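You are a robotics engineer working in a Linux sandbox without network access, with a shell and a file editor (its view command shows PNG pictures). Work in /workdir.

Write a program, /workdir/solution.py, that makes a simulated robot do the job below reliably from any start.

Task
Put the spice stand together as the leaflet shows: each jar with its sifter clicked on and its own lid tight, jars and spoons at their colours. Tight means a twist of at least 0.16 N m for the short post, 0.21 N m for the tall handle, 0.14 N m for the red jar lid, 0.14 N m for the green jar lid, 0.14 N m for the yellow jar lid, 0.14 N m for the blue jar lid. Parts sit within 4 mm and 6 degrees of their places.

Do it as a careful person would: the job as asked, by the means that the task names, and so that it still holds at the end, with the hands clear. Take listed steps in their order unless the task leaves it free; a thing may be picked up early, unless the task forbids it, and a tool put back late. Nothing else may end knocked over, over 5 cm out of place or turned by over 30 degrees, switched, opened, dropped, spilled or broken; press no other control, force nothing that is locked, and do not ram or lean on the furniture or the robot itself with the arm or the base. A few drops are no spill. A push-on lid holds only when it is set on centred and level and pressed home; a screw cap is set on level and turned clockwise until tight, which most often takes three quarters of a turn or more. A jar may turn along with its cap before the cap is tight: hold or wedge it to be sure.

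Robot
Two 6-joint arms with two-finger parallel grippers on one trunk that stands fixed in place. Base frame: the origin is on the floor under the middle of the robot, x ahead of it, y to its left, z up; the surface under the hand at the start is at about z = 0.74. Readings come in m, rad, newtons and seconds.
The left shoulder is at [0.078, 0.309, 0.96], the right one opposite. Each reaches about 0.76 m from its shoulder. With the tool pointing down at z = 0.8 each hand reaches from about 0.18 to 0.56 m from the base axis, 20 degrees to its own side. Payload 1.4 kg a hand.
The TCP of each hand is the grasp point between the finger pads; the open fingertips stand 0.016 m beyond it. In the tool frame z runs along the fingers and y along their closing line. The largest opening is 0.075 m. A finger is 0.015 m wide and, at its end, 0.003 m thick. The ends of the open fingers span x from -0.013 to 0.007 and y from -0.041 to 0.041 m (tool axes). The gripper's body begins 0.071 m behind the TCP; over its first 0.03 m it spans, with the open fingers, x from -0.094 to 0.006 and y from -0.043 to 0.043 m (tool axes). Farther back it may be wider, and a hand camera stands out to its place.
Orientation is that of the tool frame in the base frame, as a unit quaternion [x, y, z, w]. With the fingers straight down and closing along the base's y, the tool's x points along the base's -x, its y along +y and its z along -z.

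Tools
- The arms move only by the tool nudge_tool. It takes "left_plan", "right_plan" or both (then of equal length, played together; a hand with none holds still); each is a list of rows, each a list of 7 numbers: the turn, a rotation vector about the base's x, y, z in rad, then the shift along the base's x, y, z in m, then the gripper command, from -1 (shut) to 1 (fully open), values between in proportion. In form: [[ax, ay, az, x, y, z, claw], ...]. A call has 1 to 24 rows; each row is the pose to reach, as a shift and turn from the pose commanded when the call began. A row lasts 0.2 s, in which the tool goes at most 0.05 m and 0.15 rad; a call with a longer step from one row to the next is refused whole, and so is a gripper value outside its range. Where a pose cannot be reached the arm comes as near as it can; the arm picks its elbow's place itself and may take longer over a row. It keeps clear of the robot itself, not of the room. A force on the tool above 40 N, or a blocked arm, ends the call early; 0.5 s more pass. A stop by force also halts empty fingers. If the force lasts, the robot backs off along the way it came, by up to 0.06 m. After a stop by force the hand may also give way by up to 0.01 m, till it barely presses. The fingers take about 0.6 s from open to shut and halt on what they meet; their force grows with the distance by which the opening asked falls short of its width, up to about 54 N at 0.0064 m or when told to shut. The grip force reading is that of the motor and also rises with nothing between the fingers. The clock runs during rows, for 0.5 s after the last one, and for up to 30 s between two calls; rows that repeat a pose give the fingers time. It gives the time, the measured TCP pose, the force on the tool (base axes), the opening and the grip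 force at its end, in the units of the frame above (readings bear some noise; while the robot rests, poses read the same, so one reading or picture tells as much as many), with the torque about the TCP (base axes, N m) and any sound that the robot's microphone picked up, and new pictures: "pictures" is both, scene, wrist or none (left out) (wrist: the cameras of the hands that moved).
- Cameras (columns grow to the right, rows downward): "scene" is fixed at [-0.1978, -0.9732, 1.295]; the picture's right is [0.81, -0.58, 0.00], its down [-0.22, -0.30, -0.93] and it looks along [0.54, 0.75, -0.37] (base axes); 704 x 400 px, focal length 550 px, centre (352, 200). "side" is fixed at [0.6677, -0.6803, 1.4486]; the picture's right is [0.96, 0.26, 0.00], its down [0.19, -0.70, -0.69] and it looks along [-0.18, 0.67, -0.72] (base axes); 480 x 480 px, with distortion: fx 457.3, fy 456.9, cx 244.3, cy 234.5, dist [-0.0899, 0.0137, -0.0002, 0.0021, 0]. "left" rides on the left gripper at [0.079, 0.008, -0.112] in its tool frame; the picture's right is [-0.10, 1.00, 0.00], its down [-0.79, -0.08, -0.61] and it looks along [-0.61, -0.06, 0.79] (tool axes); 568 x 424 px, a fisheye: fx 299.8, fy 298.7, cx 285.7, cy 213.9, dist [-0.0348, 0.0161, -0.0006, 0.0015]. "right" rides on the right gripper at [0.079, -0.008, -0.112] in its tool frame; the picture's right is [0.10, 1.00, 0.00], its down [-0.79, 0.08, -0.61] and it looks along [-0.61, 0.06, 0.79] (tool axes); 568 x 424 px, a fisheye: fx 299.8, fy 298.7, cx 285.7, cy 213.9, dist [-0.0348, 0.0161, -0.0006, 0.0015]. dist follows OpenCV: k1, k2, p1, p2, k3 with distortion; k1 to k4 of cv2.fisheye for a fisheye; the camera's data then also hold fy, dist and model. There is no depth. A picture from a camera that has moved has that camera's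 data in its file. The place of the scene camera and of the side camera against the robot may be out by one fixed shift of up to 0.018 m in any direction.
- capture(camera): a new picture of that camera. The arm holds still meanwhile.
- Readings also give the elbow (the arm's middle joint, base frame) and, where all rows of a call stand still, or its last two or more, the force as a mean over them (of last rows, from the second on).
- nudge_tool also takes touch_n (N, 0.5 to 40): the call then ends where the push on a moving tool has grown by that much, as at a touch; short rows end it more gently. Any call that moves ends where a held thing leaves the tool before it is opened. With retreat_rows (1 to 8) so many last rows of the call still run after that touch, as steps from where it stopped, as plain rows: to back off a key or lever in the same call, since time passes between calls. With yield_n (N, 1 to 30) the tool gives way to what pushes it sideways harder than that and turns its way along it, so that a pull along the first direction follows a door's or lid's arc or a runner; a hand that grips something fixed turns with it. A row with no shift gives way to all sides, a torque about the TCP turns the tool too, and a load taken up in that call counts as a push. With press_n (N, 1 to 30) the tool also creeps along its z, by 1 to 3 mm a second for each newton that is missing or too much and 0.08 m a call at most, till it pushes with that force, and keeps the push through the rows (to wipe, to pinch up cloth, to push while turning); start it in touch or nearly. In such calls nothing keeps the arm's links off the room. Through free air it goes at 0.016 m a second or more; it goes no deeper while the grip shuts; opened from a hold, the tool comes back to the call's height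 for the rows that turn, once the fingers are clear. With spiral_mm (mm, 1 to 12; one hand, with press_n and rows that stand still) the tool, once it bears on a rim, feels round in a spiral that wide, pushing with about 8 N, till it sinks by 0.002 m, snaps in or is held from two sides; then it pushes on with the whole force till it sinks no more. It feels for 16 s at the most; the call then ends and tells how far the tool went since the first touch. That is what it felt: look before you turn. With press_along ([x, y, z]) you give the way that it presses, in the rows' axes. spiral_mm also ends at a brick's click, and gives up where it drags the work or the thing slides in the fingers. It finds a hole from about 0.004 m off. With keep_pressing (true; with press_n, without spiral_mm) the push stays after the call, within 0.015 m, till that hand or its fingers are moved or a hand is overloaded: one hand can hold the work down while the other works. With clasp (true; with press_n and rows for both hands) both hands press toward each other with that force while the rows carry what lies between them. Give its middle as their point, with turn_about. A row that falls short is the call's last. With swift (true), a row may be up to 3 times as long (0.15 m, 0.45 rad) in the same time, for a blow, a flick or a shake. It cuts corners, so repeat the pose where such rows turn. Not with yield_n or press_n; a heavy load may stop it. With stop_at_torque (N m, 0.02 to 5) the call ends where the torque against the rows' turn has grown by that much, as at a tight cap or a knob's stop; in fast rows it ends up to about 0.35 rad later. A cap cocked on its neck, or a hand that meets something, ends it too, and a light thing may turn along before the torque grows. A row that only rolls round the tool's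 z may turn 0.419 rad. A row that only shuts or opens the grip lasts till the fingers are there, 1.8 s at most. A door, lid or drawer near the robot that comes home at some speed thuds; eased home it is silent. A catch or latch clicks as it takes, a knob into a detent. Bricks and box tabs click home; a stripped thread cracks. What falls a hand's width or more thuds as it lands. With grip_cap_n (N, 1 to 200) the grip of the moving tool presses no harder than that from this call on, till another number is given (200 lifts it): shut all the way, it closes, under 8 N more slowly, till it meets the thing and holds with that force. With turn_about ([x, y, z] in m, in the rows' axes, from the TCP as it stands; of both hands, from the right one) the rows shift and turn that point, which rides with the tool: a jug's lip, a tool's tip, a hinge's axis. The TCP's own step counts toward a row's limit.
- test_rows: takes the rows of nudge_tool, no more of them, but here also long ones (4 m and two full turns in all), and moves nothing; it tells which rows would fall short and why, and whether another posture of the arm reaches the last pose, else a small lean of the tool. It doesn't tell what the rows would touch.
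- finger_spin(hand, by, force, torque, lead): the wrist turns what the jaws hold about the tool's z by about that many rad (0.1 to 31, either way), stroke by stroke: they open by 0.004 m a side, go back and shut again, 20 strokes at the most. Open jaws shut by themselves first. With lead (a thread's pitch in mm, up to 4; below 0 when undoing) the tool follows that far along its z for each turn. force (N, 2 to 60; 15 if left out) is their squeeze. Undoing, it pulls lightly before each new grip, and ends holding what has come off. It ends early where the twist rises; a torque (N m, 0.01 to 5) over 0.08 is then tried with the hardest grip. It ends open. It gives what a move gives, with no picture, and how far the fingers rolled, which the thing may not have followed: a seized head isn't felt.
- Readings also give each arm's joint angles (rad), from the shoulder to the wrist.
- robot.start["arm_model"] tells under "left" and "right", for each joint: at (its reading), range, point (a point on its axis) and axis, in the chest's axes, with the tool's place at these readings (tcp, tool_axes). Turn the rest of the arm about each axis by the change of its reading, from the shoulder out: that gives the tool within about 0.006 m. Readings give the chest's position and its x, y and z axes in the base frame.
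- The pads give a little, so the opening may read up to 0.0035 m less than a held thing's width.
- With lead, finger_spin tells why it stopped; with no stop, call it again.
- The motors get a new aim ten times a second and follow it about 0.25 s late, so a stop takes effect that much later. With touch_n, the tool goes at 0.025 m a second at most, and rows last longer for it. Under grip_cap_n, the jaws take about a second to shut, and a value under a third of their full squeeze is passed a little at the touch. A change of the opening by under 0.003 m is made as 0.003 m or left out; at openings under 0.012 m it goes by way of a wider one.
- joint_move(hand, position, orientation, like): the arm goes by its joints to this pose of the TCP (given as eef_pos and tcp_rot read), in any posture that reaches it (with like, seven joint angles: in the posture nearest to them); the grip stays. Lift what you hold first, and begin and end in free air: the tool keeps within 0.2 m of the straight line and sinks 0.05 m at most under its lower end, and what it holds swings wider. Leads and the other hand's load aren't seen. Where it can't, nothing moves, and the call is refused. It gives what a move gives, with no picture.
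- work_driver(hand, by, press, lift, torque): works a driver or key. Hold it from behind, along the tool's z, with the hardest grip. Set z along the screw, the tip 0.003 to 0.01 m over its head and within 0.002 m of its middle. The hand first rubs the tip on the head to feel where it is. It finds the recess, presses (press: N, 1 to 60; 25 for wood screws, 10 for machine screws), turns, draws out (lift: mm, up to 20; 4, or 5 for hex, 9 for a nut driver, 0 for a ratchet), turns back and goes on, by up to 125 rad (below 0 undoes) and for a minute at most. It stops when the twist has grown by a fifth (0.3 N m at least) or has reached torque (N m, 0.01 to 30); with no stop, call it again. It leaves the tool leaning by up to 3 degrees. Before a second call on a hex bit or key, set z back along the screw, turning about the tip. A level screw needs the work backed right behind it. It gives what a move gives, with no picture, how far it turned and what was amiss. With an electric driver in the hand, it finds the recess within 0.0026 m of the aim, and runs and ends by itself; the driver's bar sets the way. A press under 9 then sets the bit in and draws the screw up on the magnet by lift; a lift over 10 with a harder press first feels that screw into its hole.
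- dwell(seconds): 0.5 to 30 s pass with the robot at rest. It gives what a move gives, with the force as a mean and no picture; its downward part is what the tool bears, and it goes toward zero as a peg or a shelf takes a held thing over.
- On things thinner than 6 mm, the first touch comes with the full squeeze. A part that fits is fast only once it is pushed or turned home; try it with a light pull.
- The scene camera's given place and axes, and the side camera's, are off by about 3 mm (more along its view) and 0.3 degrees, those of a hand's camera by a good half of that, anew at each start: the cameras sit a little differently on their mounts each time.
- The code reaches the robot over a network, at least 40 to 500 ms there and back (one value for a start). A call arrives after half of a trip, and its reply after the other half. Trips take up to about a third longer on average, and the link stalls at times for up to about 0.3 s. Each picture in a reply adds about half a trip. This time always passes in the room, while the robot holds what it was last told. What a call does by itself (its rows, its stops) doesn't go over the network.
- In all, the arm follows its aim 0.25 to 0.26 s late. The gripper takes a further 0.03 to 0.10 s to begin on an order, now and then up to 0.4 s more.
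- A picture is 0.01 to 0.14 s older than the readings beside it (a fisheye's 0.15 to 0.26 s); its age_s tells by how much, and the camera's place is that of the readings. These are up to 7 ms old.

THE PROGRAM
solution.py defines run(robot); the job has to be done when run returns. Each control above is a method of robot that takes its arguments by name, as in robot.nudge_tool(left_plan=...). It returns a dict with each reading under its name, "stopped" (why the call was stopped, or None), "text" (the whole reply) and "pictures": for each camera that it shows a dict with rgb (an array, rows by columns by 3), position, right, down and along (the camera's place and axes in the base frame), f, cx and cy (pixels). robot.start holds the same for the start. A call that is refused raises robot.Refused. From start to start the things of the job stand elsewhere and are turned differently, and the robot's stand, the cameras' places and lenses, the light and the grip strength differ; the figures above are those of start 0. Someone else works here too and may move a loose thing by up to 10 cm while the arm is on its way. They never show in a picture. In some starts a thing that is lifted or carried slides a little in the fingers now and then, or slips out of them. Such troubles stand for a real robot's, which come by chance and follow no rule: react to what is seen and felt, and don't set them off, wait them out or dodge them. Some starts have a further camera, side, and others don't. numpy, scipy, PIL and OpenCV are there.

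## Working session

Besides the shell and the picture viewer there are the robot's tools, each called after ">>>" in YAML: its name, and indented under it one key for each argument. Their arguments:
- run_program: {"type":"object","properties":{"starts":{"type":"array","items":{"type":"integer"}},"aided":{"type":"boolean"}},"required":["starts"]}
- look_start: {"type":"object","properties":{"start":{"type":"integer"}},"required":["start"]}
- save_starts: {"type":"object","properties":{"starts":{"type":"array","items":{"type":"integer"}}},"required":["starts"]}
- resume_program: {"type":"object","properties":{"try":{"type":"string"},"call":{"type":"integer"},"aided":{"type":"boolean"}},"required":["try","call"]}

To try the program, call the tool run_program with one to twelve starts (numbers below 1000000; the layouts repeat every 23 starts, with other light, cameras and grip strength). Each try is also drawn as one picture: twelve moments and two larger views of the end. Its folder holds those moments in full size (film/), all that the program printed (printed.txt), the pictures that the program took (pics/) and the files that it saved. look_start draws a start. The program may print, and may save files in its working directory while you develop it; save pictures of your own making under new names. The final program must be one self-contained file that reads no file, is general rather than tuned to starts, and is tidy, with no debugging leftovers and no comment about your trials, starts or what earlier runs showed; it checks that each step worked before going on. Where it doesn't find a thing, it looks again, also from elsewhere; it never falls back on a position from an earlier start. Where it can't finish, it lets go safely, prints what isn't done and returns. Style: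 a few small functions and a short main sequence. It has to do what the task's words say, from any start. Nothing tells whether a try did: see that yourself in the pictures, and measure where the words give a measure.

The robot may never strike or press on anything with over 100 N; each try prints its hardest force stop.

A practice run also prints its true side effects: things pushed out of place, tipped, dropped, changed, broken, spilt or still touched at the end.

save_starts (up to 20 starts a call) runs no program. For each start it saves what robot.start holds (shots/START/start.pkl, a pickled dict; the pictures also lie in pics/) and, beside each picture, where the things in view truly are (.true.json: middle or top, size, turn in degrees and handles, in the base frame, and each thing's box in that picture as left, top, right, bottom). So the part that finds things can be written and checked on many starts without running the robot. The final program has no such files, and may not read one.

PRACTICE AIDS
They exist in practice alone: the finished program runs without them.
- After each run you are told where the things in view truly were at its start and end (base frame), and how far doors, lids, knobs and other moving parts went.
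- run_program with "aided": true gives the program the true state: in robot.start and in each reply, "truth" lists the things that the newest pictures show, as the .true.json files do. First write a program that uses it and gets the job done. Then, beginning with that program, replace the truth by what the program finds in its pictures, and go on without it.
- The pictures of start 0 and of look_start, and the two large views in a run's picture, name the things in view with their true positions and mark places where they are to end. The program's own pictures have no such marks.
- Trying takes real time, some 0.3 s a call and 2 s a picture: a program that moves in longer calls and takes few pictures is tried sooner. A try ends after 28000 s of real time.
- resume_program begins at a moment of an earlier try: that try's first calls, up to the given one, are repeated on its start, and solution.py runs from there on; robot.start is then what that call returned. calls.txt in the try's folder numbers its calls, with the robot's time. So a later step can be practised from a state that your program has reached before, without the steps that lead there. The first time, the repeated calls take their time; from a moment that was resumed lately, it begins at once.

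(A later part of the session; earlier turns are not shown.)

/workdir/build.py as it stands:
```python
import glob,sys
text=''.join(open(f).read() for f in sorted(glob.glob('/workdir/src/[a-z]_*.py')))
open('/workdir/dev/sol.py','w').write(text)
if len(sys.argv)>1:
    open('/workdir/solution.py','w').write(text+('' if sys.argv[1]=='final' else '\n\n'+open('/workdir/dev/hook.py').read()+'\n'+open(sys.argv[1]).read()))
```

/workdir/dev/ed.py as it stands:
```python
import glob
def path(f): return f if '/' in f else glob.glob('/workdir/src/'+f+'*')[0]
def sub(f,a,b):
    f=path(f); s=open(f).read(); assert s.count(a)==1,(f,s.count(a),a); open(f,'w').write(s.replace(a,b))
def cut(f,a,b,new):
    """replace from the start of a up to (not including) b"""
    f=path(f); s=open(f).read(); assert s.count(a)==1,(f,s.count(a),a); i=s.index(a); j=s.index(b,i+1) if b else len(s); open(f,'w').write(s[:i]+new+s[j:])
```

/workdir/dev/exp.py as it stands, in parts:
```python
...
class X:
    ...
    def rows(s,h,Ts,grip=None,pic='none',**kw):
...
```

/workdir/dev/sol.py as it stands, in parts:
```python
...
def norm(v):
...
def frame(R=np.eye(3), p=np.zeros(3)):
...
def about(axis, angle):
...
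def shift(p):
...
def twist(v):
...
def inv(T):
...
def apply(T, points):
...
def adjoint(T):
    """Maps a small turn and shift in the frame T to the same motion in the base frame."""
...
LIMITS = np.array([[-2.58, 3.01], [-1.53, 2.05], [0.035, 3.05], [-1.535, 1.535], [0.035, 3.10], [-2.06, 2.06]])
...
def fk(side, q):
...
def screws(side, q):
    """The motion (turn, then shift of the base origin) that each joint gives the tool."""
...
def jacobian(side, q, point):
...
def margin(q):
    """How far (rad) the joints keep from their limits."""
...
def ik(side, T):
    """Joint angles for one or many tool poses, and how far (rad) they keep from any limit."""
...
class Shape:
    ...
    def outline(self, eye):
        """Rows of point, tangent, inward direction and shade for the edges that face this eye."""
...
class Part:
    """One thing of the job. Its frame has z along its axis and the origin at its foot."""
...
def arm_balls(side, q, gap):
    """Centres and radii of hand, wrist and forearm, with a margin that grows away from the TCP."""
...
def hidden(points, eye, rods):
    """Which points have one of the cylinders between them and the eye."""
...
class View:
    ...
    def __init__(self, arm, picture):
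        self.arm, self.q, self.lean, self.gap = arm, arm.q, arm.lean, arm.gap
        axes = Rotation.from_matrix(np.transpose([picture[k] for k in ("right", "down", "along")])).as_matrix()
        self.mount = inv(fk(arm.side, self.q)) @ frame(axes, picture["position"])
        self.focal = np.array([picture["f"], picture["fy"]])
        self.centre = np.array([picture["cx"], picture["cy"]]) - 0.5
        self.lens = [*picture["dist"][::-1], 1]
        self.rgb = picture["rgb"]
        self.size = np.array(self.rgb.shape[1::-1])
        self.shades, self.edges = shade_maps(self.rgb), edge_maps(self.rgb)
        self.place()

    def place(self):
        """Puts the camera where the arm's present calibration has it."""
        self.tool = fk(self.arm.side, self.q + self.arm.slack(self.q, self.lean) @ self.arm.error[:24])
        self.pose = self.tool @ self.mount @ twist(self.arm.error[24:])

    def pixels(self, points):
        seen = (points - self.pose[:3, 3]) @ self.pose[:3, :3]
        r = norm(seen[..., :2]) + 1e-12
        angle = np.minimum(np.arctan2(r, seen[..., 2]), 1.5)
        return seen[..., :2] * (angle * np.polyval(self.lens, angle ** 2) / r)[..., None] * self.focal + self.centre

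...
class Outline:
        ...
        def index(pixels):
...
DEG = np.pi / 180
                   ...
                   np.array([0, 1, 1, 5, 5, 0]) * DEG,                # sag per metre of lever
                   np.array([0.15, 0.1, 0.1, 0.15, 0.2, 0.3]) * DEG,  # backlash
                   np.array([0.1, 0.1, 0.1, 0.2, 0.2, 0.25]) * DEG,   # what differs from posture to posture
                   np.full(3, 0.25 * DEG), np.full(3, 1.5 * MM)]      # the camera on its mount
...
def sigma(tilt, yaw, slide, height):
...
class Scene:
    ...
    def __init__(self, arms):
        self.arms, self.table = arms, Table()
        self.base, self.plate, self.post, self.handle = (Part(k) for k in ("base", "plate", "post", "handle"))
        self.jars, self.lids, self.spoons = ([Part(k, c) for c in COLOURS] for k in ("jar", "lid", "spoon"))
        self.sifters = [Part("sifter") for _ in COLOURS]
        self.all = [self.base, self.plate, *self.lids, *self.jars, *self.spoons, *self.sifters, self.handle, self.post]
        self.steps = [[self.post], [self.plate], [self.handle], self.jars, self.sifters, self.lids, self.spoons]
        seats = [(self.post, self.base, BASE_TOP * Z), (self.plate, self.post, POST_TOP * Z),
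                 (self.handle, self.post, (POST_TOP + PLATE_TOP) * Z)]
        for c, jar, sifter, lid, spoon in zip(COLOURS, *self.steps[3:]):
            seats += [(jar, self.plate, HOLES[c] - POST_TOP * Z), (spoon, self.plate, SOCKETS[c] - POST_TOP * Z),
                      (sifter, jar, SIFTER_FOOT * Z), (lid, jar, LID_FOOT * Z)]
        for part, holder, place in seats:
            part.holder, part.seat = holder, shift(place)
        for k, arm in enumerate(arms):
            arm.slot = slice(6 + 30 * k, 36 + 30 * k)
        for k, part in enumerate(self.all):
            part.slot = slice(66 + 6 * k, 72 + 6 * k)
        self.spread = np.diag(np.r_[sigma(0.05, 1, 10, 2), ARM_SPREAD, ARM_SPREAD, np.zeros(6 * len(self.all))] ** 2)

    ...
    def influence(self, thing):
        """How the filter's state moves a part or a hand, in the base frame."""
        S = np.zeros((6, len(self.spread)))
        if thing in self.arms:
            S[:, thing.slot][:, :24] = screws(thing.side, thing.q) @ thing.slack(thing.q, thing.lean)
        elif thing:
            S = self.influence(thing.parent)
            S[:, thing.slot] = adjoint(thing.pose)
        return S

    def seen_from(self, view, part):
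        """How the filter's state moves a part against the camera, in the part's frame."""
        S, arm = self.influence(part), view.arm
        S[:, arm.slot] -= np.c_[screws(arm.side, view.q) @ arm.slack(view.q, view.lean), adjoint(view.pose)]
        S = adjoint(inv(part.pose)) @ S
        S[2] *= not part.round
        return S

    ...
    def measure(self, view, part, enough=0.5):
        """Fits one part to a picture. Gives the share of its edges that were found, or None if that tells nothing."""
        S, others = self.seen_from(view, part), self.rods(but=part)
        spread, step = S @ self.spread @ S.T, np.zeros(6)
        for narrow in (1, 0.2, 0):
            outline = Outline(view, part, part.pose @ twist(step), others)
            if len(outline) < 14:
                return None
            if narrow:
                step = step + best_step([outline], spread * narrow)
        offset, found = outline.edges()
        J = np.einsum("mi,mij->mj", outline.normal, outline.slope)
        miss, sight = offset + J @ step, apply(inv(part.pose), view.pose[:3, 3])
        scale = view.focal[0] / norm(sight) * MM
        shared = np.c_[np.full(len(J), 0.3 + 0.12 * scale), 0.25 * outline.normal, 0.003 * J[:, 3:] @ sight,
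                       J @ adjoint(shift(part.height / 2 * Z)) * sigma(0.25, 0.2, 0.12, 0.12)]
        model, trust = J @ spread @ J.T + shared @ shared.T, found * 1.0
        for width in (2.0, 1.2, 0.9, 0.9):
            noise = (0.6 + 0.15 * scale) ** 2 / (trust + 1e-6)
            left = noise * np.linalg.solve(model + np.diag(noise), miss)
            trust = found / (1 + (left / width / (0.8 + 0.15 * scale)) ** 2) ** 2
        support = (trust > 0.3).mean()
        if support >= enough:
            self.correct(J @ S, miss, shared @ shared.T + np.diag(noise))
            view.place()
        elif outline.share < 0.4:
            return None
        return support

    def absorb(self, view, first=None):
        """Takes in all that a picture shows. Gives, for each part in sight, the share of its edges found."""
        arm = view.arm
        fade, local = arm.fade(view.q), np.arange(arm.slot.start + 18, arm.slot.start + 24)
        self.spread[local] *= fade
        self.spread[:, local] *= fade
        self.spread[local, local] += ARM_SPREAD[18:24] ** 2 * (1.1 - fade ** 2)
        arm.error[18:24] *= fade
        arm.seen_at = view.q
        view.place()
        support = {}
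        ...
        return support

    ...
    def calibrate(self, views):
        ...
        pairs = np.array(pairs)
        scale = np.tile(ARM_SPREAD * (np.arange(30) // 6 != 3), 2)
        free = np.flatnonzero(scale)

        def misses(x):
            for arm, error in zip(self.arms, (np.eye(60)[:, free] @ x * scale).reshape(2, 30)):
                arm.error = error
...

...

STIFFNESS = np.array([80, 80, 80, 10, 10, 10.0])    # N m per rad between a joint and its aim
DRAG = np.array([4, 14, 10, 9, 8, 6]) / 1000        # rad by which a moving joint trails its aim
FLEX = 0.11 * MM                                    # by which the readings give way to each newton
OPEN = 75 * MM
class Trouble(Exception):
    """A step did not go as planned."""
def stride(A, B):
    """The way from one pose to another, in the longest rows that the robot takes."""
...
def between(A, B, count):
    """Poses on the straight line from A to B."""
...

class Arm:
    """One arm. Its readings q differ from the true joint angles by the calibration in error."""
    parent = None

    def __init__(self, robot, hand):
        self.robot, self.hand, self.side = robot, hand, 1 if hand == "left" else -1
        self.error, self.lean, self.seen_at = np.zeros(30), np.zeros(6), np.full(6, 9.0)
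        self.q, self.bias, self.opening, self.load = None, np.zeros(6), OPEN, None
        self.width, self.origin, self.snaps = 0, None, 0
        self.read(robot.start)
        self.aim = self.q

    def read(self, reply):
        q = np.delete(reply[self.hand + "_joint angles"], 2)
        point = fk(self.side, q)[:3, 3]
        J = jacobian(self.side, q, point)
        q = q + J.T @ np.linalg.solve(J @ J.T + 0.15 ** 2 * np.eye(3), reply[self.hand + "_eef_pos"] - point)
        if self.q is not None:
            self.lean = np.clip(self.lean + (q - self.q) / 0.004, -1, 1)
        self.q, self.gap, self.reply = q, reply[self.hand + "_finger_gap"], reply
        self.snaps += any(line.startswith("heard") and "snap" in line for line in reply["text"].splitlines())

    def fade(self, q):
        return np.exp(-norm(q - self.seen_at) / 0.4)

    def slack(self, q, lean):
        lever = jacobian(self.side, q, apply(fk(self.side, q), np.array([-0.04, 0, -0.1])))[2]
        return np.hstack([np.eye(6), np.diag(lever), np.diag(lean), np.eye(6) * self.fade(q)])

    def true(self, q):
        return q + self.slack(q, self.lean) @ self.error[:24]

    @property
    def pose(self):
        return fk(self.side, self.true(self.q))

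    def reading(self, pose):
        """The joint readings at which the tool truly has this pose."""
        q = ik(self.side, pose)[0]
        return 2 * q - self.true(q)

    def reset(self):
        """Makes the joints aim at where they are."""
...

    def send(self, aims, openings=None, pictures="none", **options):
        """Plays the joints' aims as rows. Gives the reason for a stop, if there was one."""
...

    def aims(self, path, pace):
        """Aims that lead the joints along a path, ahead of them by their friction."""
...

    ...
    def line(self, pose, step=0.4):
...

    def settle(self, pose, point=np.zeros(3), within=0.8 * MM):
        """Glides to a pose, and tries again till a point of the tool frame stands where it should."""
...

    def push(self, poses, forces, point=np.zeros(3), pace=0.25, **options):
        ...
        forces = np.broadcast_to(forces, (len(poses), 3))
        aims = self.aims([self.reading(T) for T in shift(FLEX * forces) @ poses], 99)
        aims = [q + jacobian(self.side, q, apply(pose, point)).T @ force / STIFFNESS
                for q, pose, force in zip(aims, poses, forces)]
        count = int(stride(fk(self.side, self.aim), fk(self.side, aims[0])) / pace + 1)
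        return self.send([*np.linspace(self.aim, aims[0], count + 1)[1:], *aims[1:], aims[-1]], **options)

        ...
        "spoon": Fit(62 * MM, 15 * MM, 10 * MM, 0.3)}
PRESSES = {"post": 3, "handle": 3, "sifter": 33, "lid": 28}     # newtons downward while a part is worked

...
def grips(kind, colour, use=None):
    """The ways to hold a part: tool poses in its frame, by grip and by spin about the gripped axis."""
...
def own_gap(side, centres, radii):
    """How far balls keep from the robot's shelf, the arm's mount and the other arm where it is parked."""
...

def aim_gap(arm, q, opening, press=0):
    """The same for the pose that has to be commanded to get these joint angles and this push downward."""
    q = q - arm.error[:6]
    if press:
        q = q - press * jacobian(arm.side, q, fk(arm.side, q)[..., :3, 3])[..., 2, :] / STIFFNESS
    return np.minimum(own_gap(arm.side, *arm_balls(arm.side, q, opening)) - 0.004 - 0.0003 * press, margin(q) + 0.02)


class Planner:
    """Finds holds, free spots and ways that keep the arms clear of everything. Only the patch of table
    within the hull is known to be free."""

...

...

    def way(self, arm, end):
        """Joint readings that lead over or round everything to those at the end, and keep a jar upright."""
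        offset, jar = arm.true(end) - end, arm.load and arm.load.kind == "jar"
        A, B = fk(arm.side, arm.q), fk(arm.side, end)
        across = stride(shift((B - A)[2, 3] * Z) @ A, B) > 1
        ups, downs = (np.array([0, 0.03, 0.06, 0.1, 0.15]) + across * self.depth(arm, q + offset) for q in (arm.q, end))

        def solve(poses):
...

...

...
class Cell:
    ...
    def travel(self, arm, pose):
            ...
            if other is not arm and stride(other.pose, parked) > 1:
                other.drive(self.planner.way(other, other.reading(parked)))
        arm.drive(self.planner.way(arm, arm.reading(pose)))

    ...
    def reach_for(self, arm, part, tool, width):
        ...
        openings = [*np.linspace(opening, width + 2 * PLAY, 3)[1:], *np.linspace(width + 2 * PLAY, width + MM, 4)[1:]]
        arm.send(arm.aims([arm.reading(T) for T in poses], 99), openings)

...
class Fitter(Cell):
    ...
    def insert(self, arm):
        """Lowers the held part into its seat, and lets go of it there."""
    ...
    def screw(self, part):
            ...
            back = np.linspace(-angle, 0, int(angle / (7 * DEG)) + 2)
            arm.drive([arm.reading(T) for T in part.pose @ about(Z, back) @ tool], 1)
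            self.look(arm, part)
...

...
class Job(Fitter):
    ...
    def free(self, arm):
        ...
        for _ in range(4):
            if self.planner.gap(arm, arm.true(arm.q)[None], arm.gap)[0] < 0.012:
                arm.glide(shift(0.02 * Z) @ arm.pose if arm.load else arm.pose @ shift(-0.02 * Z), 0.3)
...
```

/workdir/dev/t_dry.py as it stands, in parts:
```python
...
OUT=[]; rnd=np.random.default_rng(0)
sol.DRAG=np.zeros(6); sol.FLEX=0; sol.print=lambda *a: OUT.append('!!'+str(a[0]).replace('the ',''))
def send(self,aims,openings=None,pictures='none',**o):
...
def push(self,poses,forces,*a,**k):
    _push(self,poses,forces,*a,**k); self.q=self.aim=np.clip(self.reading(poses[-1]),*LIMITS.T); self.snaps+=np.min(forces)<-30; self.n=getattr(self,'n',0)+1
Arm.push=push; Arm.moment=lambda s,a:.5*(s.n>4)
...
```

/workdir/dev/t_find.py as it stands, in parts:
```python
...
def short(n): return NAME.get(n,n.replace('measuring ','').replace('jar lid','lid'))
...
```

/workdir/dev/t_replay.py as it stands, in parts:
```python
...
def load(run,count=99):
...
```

View /workdir/pics/sheet.jpg

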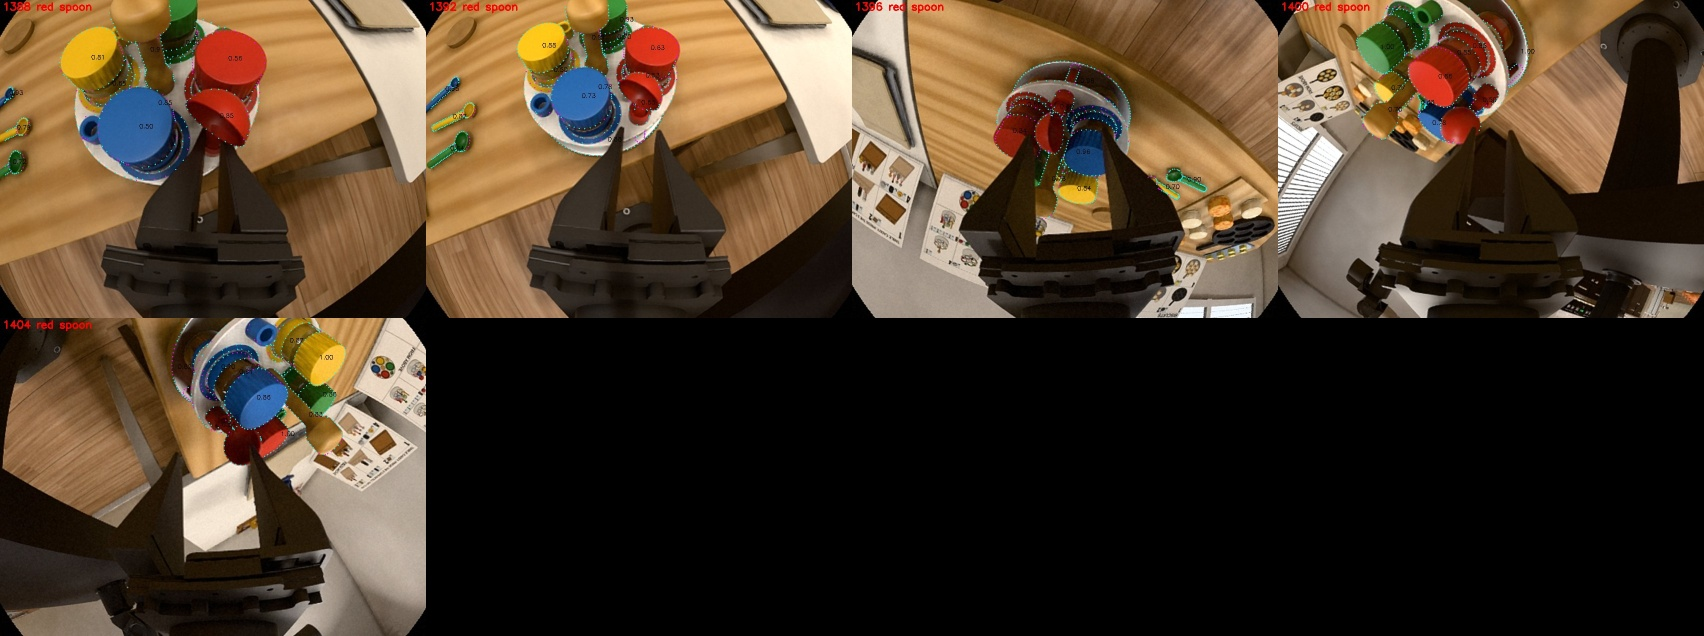

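```bash
cd /workdir && cp -r src src_036
python3 - <<'E'
import sys; sys.path.insert(0,'dev')
from ed import *
# ---- arm
cut('e_','STIFFNESS = ','OPEN = ','''GIVE = 1.13 / np.array([80, 80, 80, 10, 10, 10])            # rad between a joint and its aim for each N m
DRAG = np.array([5, 16, 9, 8, 9, 6]) / 1000                 # rad by which a moving motor trails its aim
BACKLASH = np.array([2.5, 0.9, 0.3, 0.3, 1.3, 0.7]) / 1000  # rad by which a moving link trails its motor
''')
cut('e_','class Arm:','    def reset(','''class Arm:
    """One arm. Its true joint angles differ from the readings q by the backlash and by the calibration in error."""
    parent = None

    def __init__(self, robot, hand):
        self.robot, self.hand, self.side = robot, hand, 1 if hand == "left" else -1
        self.error, self.lean, self.seen_at = np.zeros(24), np.zeros(6), np.full(6, 9.0)
        self.q, self.bias, self.opening, self.load = None, np.zeros(6), OPEN, None
        self.width, self.origin, self.snaps = 0, None, 0
        self.read(robot.start)
        self.aim = self.q

    def read(self, reply):
        q = np.delete(reply[self.hand + "_joint angles"], 2)
        point = fk(self.side, q)[:3, 3]
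        J = jacobian(self.side, q, point)
        q = q + J.T @ np.linalg.solve(J @ J.T + 0.15 ** 2 * np.eye(3), reply[self.hand + "_eef_pos"] - point)
        if self.q is not None:
            self.lean = np.clip(self.lean + (q - self.q) / BACKLASH, -1, 1)
        self.q, self.gap, self.reply = q, reply[self.hand + "_finger_gap"], reply
        self.snaps += any(line.startswith("heard") and "snap" in line for line in reply["text"].splitlines())

    def fade(self, q):
        return np.exp(-norm(q - self.seen_at) / 0.4)

    def slack(self, q):
        """How the calibration changes the joint angles in this posture."""
        lever = jacobian(self.side, q, apply(fk(self.side, q), np.array([-0.04, 0, -0.1])))[2]
        return np.hstack([np.eye(6), np.diag(lever), np.eye(6) * self.fade(q)])

    def offset(self, q):
        return self.slack(q) @ self.error[:18]

    @property
    def joints(self):
        return self.q - self.lean * BACKLASH + self.offset(self.q)

    @property
    def pose(self):
        return fk(self.side, self.joints)

''')
cut('e_','    def aims(','    def settle(','''    def aims(self, path, pace=np.inf):
        """Aims that lead the joints along a path, ahead of them by their friction and backlash."""
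        aims, last, lean = [], self.joints, self.lean
        for q in path:
            lean = np.clip(lean + (q - last) / 0.0007, -1, 1)
            lead = lean * (DRAG + BACKLASH) + self.bias - self.offset(q - self.error[:6])
            count = int(stride(fk(self.side, last), fk(self.side, q)) / pace + 1)
            aims += list(np.linspace(last, q, count + 1)[1:] + lead)
            last = q
        return aims

    def drive(self, path, pace=0.9):
        """Goes through free air along a path of the joints, and learns by how much it falls short."""
        aims = self.aims(path, pace)
        if self.send(aims + aims[-1:]):
            raise Trouble(f"the {self.hand} arm was stopped")
        self.bias = np.clip(self.bias + 0.4 * (path[-1] - self.joints), -0.04, 0.04)

    def glide(self, pose, pace=0.5):
        """Goes straight to a pose."""
        start = self.pose
        self.drive(ik(self.side, between(start, pose, int(stride(start, pose) / 0.4 + 1)))[0], pace)

''')
cut('e_','        aims = self.aims([self.reading(T) for T in shift(FLEX','        count = int(stride(fk(self.side, self.aim)','''        path = ik(self.side, np.array(poses))[0]
        aims = [aim + GIVE * (force @ jacobian(self.side, q, apply(pose, point)))
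                for aim, q, pose, force in zip(self.aims(path), path, poses, forces)]
''')
# ---- view
sub('c_','''        self.arm, self.q, self.lean, self.gap = arm, arm.q, arm.lean, arm.gap
''','''        self.arm, self.q, self.gap = arm, arm.q - arm.lean * BACKLASH, arm.gap
''')
sub('c_','inv(fk(arm.side, self.q)) @ frame(axes','inv(fk(arm.side, arm.q)) @ frame(axes')
cut('c_','        self.tool = fk(self.arm.side, self.q + self.arm.slack','\n    def pixels','''        self.tool = fk(self.arm.side, self.q + self.arm.offset(self.q))
        self.pose = self.tool @ self.mount @ twist(self.arm.error[18:])
''')
# ---- scene
sub('d_','''                   np.array([0.15, 0.1, 0.1, 0.15, 0.2, 0.3]) * DEG,  # backlash
''','')
sub('d_','slice(6 + 30 * k, 36 + 30 * k)','slice(6 + 24 * k, 30 + 24 * k)')
sub('d_','slice(66 + 6 * k, 72 + 6 * k)','slice(54 + 6 * k, 60 + 6 * k)')
sub('d_','S[:, thing.slot][:, :24] = screws(thing.side, thing.q) @ thing.slack(thing.q, thing.lean)','S[:, thing.slot][:, :18] = screws(thing.side, thing.q) @ thing.slack(thing.q)')
sub('d_','arm.slack(view.q, view.lean)','arm.slack(view.q)')
sub('d_','np.arange(arm.slot.start + 18, arm.slot.start + 24)','arm.slot.start + np.arange(12, 18)')
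sub('d_','ARM_SPREAD[18:24]','ARM_SPREAD[12:18]')
sub('d_','arm.error[18:24]','arm.error[12:18]')
sub('d_','(np.arange(30) // 6 != 3)','(np.arange(24) // 6 != 2)')
sub('d_','(np.eye(60)[:, free] @ x * scale).reshape(2, 30)','(np.eye(48)[:, free] @ x * scale).reshape(2, 24)')
cut('d_','        shared = np.c_[np.full(len(J)','        model, trust','''        same = 4 if part.parent in self.arms else 1     # a held part shows the same errors in each picture
        shared = np.c_[np.full(len(J), 0.3 + 0.12 * scale), 0.25 * outline.normal, 0.003 * same * J[:, 3:] @ sight,
                       J @ adjoint(shift(part.height / 2 * Z)) * sigma(0.25 * same, 0.2 * same, 0.12, 0.12)]
''')
# ---- planner
cut('f_','def aim_gap(','\n\nclass Planner','''def aim_gap(arm, q, opening, press=0):
    """The same for the pose that has to be commanded to get these joint angles and this push downward.
    The robot also stops where a joint stays too far behind its aim."""
    ahead = -press * GIVE * jacobian(arm.side, q, fk(arm.side, q)[..., :3, 3])[..., 2, :] if press else 0 * q
    q = q - arm.error[:6] + ahead
    return np.min([own_gap(arm.side, *arm_balls(arm.side, q, opening)) - 0.004 - 0.0002 * press,
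                   margin(q) + 0.02, 0.34 - np.abs(ahead).max(-1)], 0)
''')
s=open(path('f_')).read(); i=s.index('    def way(')
w=s[i:].replace('Joint readings that lead over or round everything to those at the end, and keep a jar upright.','A path of the joints that leads over or round everything to these angles, and keeps a jar upright.')
w=w.replace('offset, jar = arm.true(end) - end, arm.load and arm.load.kind == "jar"','start, jar = arm.joints, arm.load and arm.load.kind == "jar" and not arm.load.lying').replace(' + offset','').replace('arm.q','start')
open(path('f_'),'w').write(s[:i]+w)
sub('g_','self.planner.way(other, other.reading(parked))','self.planner.way(other, ik(other.side, parked)[0])')
sub('g_','self.planner.way(arm, arm.reading(pose))','self.planner.way(arm, ik(arm.side, pose)[0])')
sub('g_','arm.send(arm.aims([arm.reading(T) for T in poses], 99), openings)','arm.send(arm.aims(ik(arm.side, np.array(poses))[0]), openings)')
sub('h_','arm.drive([arm.reading(T) for T in part.pose @ about(Z, back) @ tool], 1)','arm.drive(ik(arm.side, part.pose @ about(Z, back) @ tool)[0], 1)')
sub('h_','arm.true(arm.q)[None]','arm.joints[None]')
sub('f_','"sifter": 33, "lid": 28}','"sifter": 30, "lid": 25}')
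d='/workdir/dev/t_dry.py'
sub(d,'sol.DRAG=np.zeros(6); sol.FLEX=0;','sol.DRAG=np.zeros(6); sol.BACKLASH=np.full(6,1e-9);')
sub(d,'np.clip(self.reading(poses[-1]),*LIMITS.T)','np.clip(ik(self.side,poses[-1])[0]-self.offset(self.q),*LIMITS.T)')
sub(d,"np.min(forces)<-30","np.min(forces)<-26")
E
python3 build.py; grep -n "reading(\|\.true(\|STIFFNESS\|FLEX" src/*; cat > /tmp/v.py <<'E'
import sys; sys.path[:0]=['/workdir/dev','/workdir']
from sol import *
for kind,col in (('handle',None),('post',None),('spoon','blue'),('jar','red')):
    g=grips(kind,col); p=Part(kind,col); seen=set(); out={}
    for T,pt,c in zip(g.tools,g.points,g.costs):
        T=T[0]; t=round(np.degrees(np.arccos(min(1,-T[2,2])))*np.sign(T[2,0])); h=round(pt[2]*1e3)
        if (h,t) in seen or abs(t)>91: continue
        seen.add((h,t)); eye=apply(T,np.array([.079,0,-.112])); rows=p.shape.outline(eye); v=~hidden(rows[:,:3],eye,p.shape.rods)
        out.setdefault(h,[]).append('%d:%d/%d'%(t,v.sum(),(v&(rows[:,2]<p.height/3)).sum()))
    for h in out: print(kind,h,*out[h])
E
python3 /tmp/v.py
```

```text
handle 7 90:68/25 77:69/25 65:71/23 53:64/23 42:25/8 30:21/0 -65:62/18 -77:93/49 -90:91/49
handle 36 65:71/23 53:54/19 42:22/0 30:21/0 -77:62/18 -90:91/49
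handle 46 90:71/25 77:69/23 65:67/25 53:48/19 42:22/0 -90:91/49
handle 56 90:71/25 77:71/23
handle 84 90:71/25 77:73/23 65:64/23 53:38/15 42:22/0 30:21/0 15:37/12 0:63/24 -15:71/24 -30:67/24 -42:67/24 -53:66/24 -65:66/24 -77:64/24 -90:68/24
post 12 90:52/17 77:52/17 65:52/17 53:52/15 42:49/10 30:38/0 15:52/14 0:53/16 -15:55/18 -30:55/18 -42:43/18 -53:51/18 -65:41/10 -77:74/45 -90:72/45
post 21 90:52/17 77:52/17 65:52/17 53:52/15 42:49/10 30:38/0 15:52/14 0:53/16 -15:55/18 -30:55/18 -42:48/18 -53:51/18 -65:49/18 -77:76/45 -90:72/45
post 30 90:52/17 77:52/17 65:52/17 53:54/15 42:49/10 30:38/0 15:52/14 0:53/16 -15:55/18 -30:55/18 -42:48/18 -53:43/18 -65:49/18 -77:71/40 -90:74/45
post 51 65:52/17 53:54/15 42:49/10 30:38/0 15:52/14 0:53/16 -15:55/18 -30:55/18 -42:55/18 -53:48/18 -65:51/18 -77:49/18 -90:74/45
spoon 58 90:60/21 76:61/21 69:59/21 62:58/21 55:55/19 48:53/19 -48:58/21 -55:53/21 -62:58/21 -69:58/21 -76:60/21 -90:59/23
jar 64 55:84/13 45:67/6 35:49/0 24:44/0 12:81/11 0:86/15 -12:84/17 -24:87/19 -35:87/19 -45:75/19 -55:83/19
jar 86 45:67/6 35:49/0 24:44/0 12:79/11 0:88/15 -12:86/17 -24:87/19 -35:89/19 -45:87/19 -55:75/19
```

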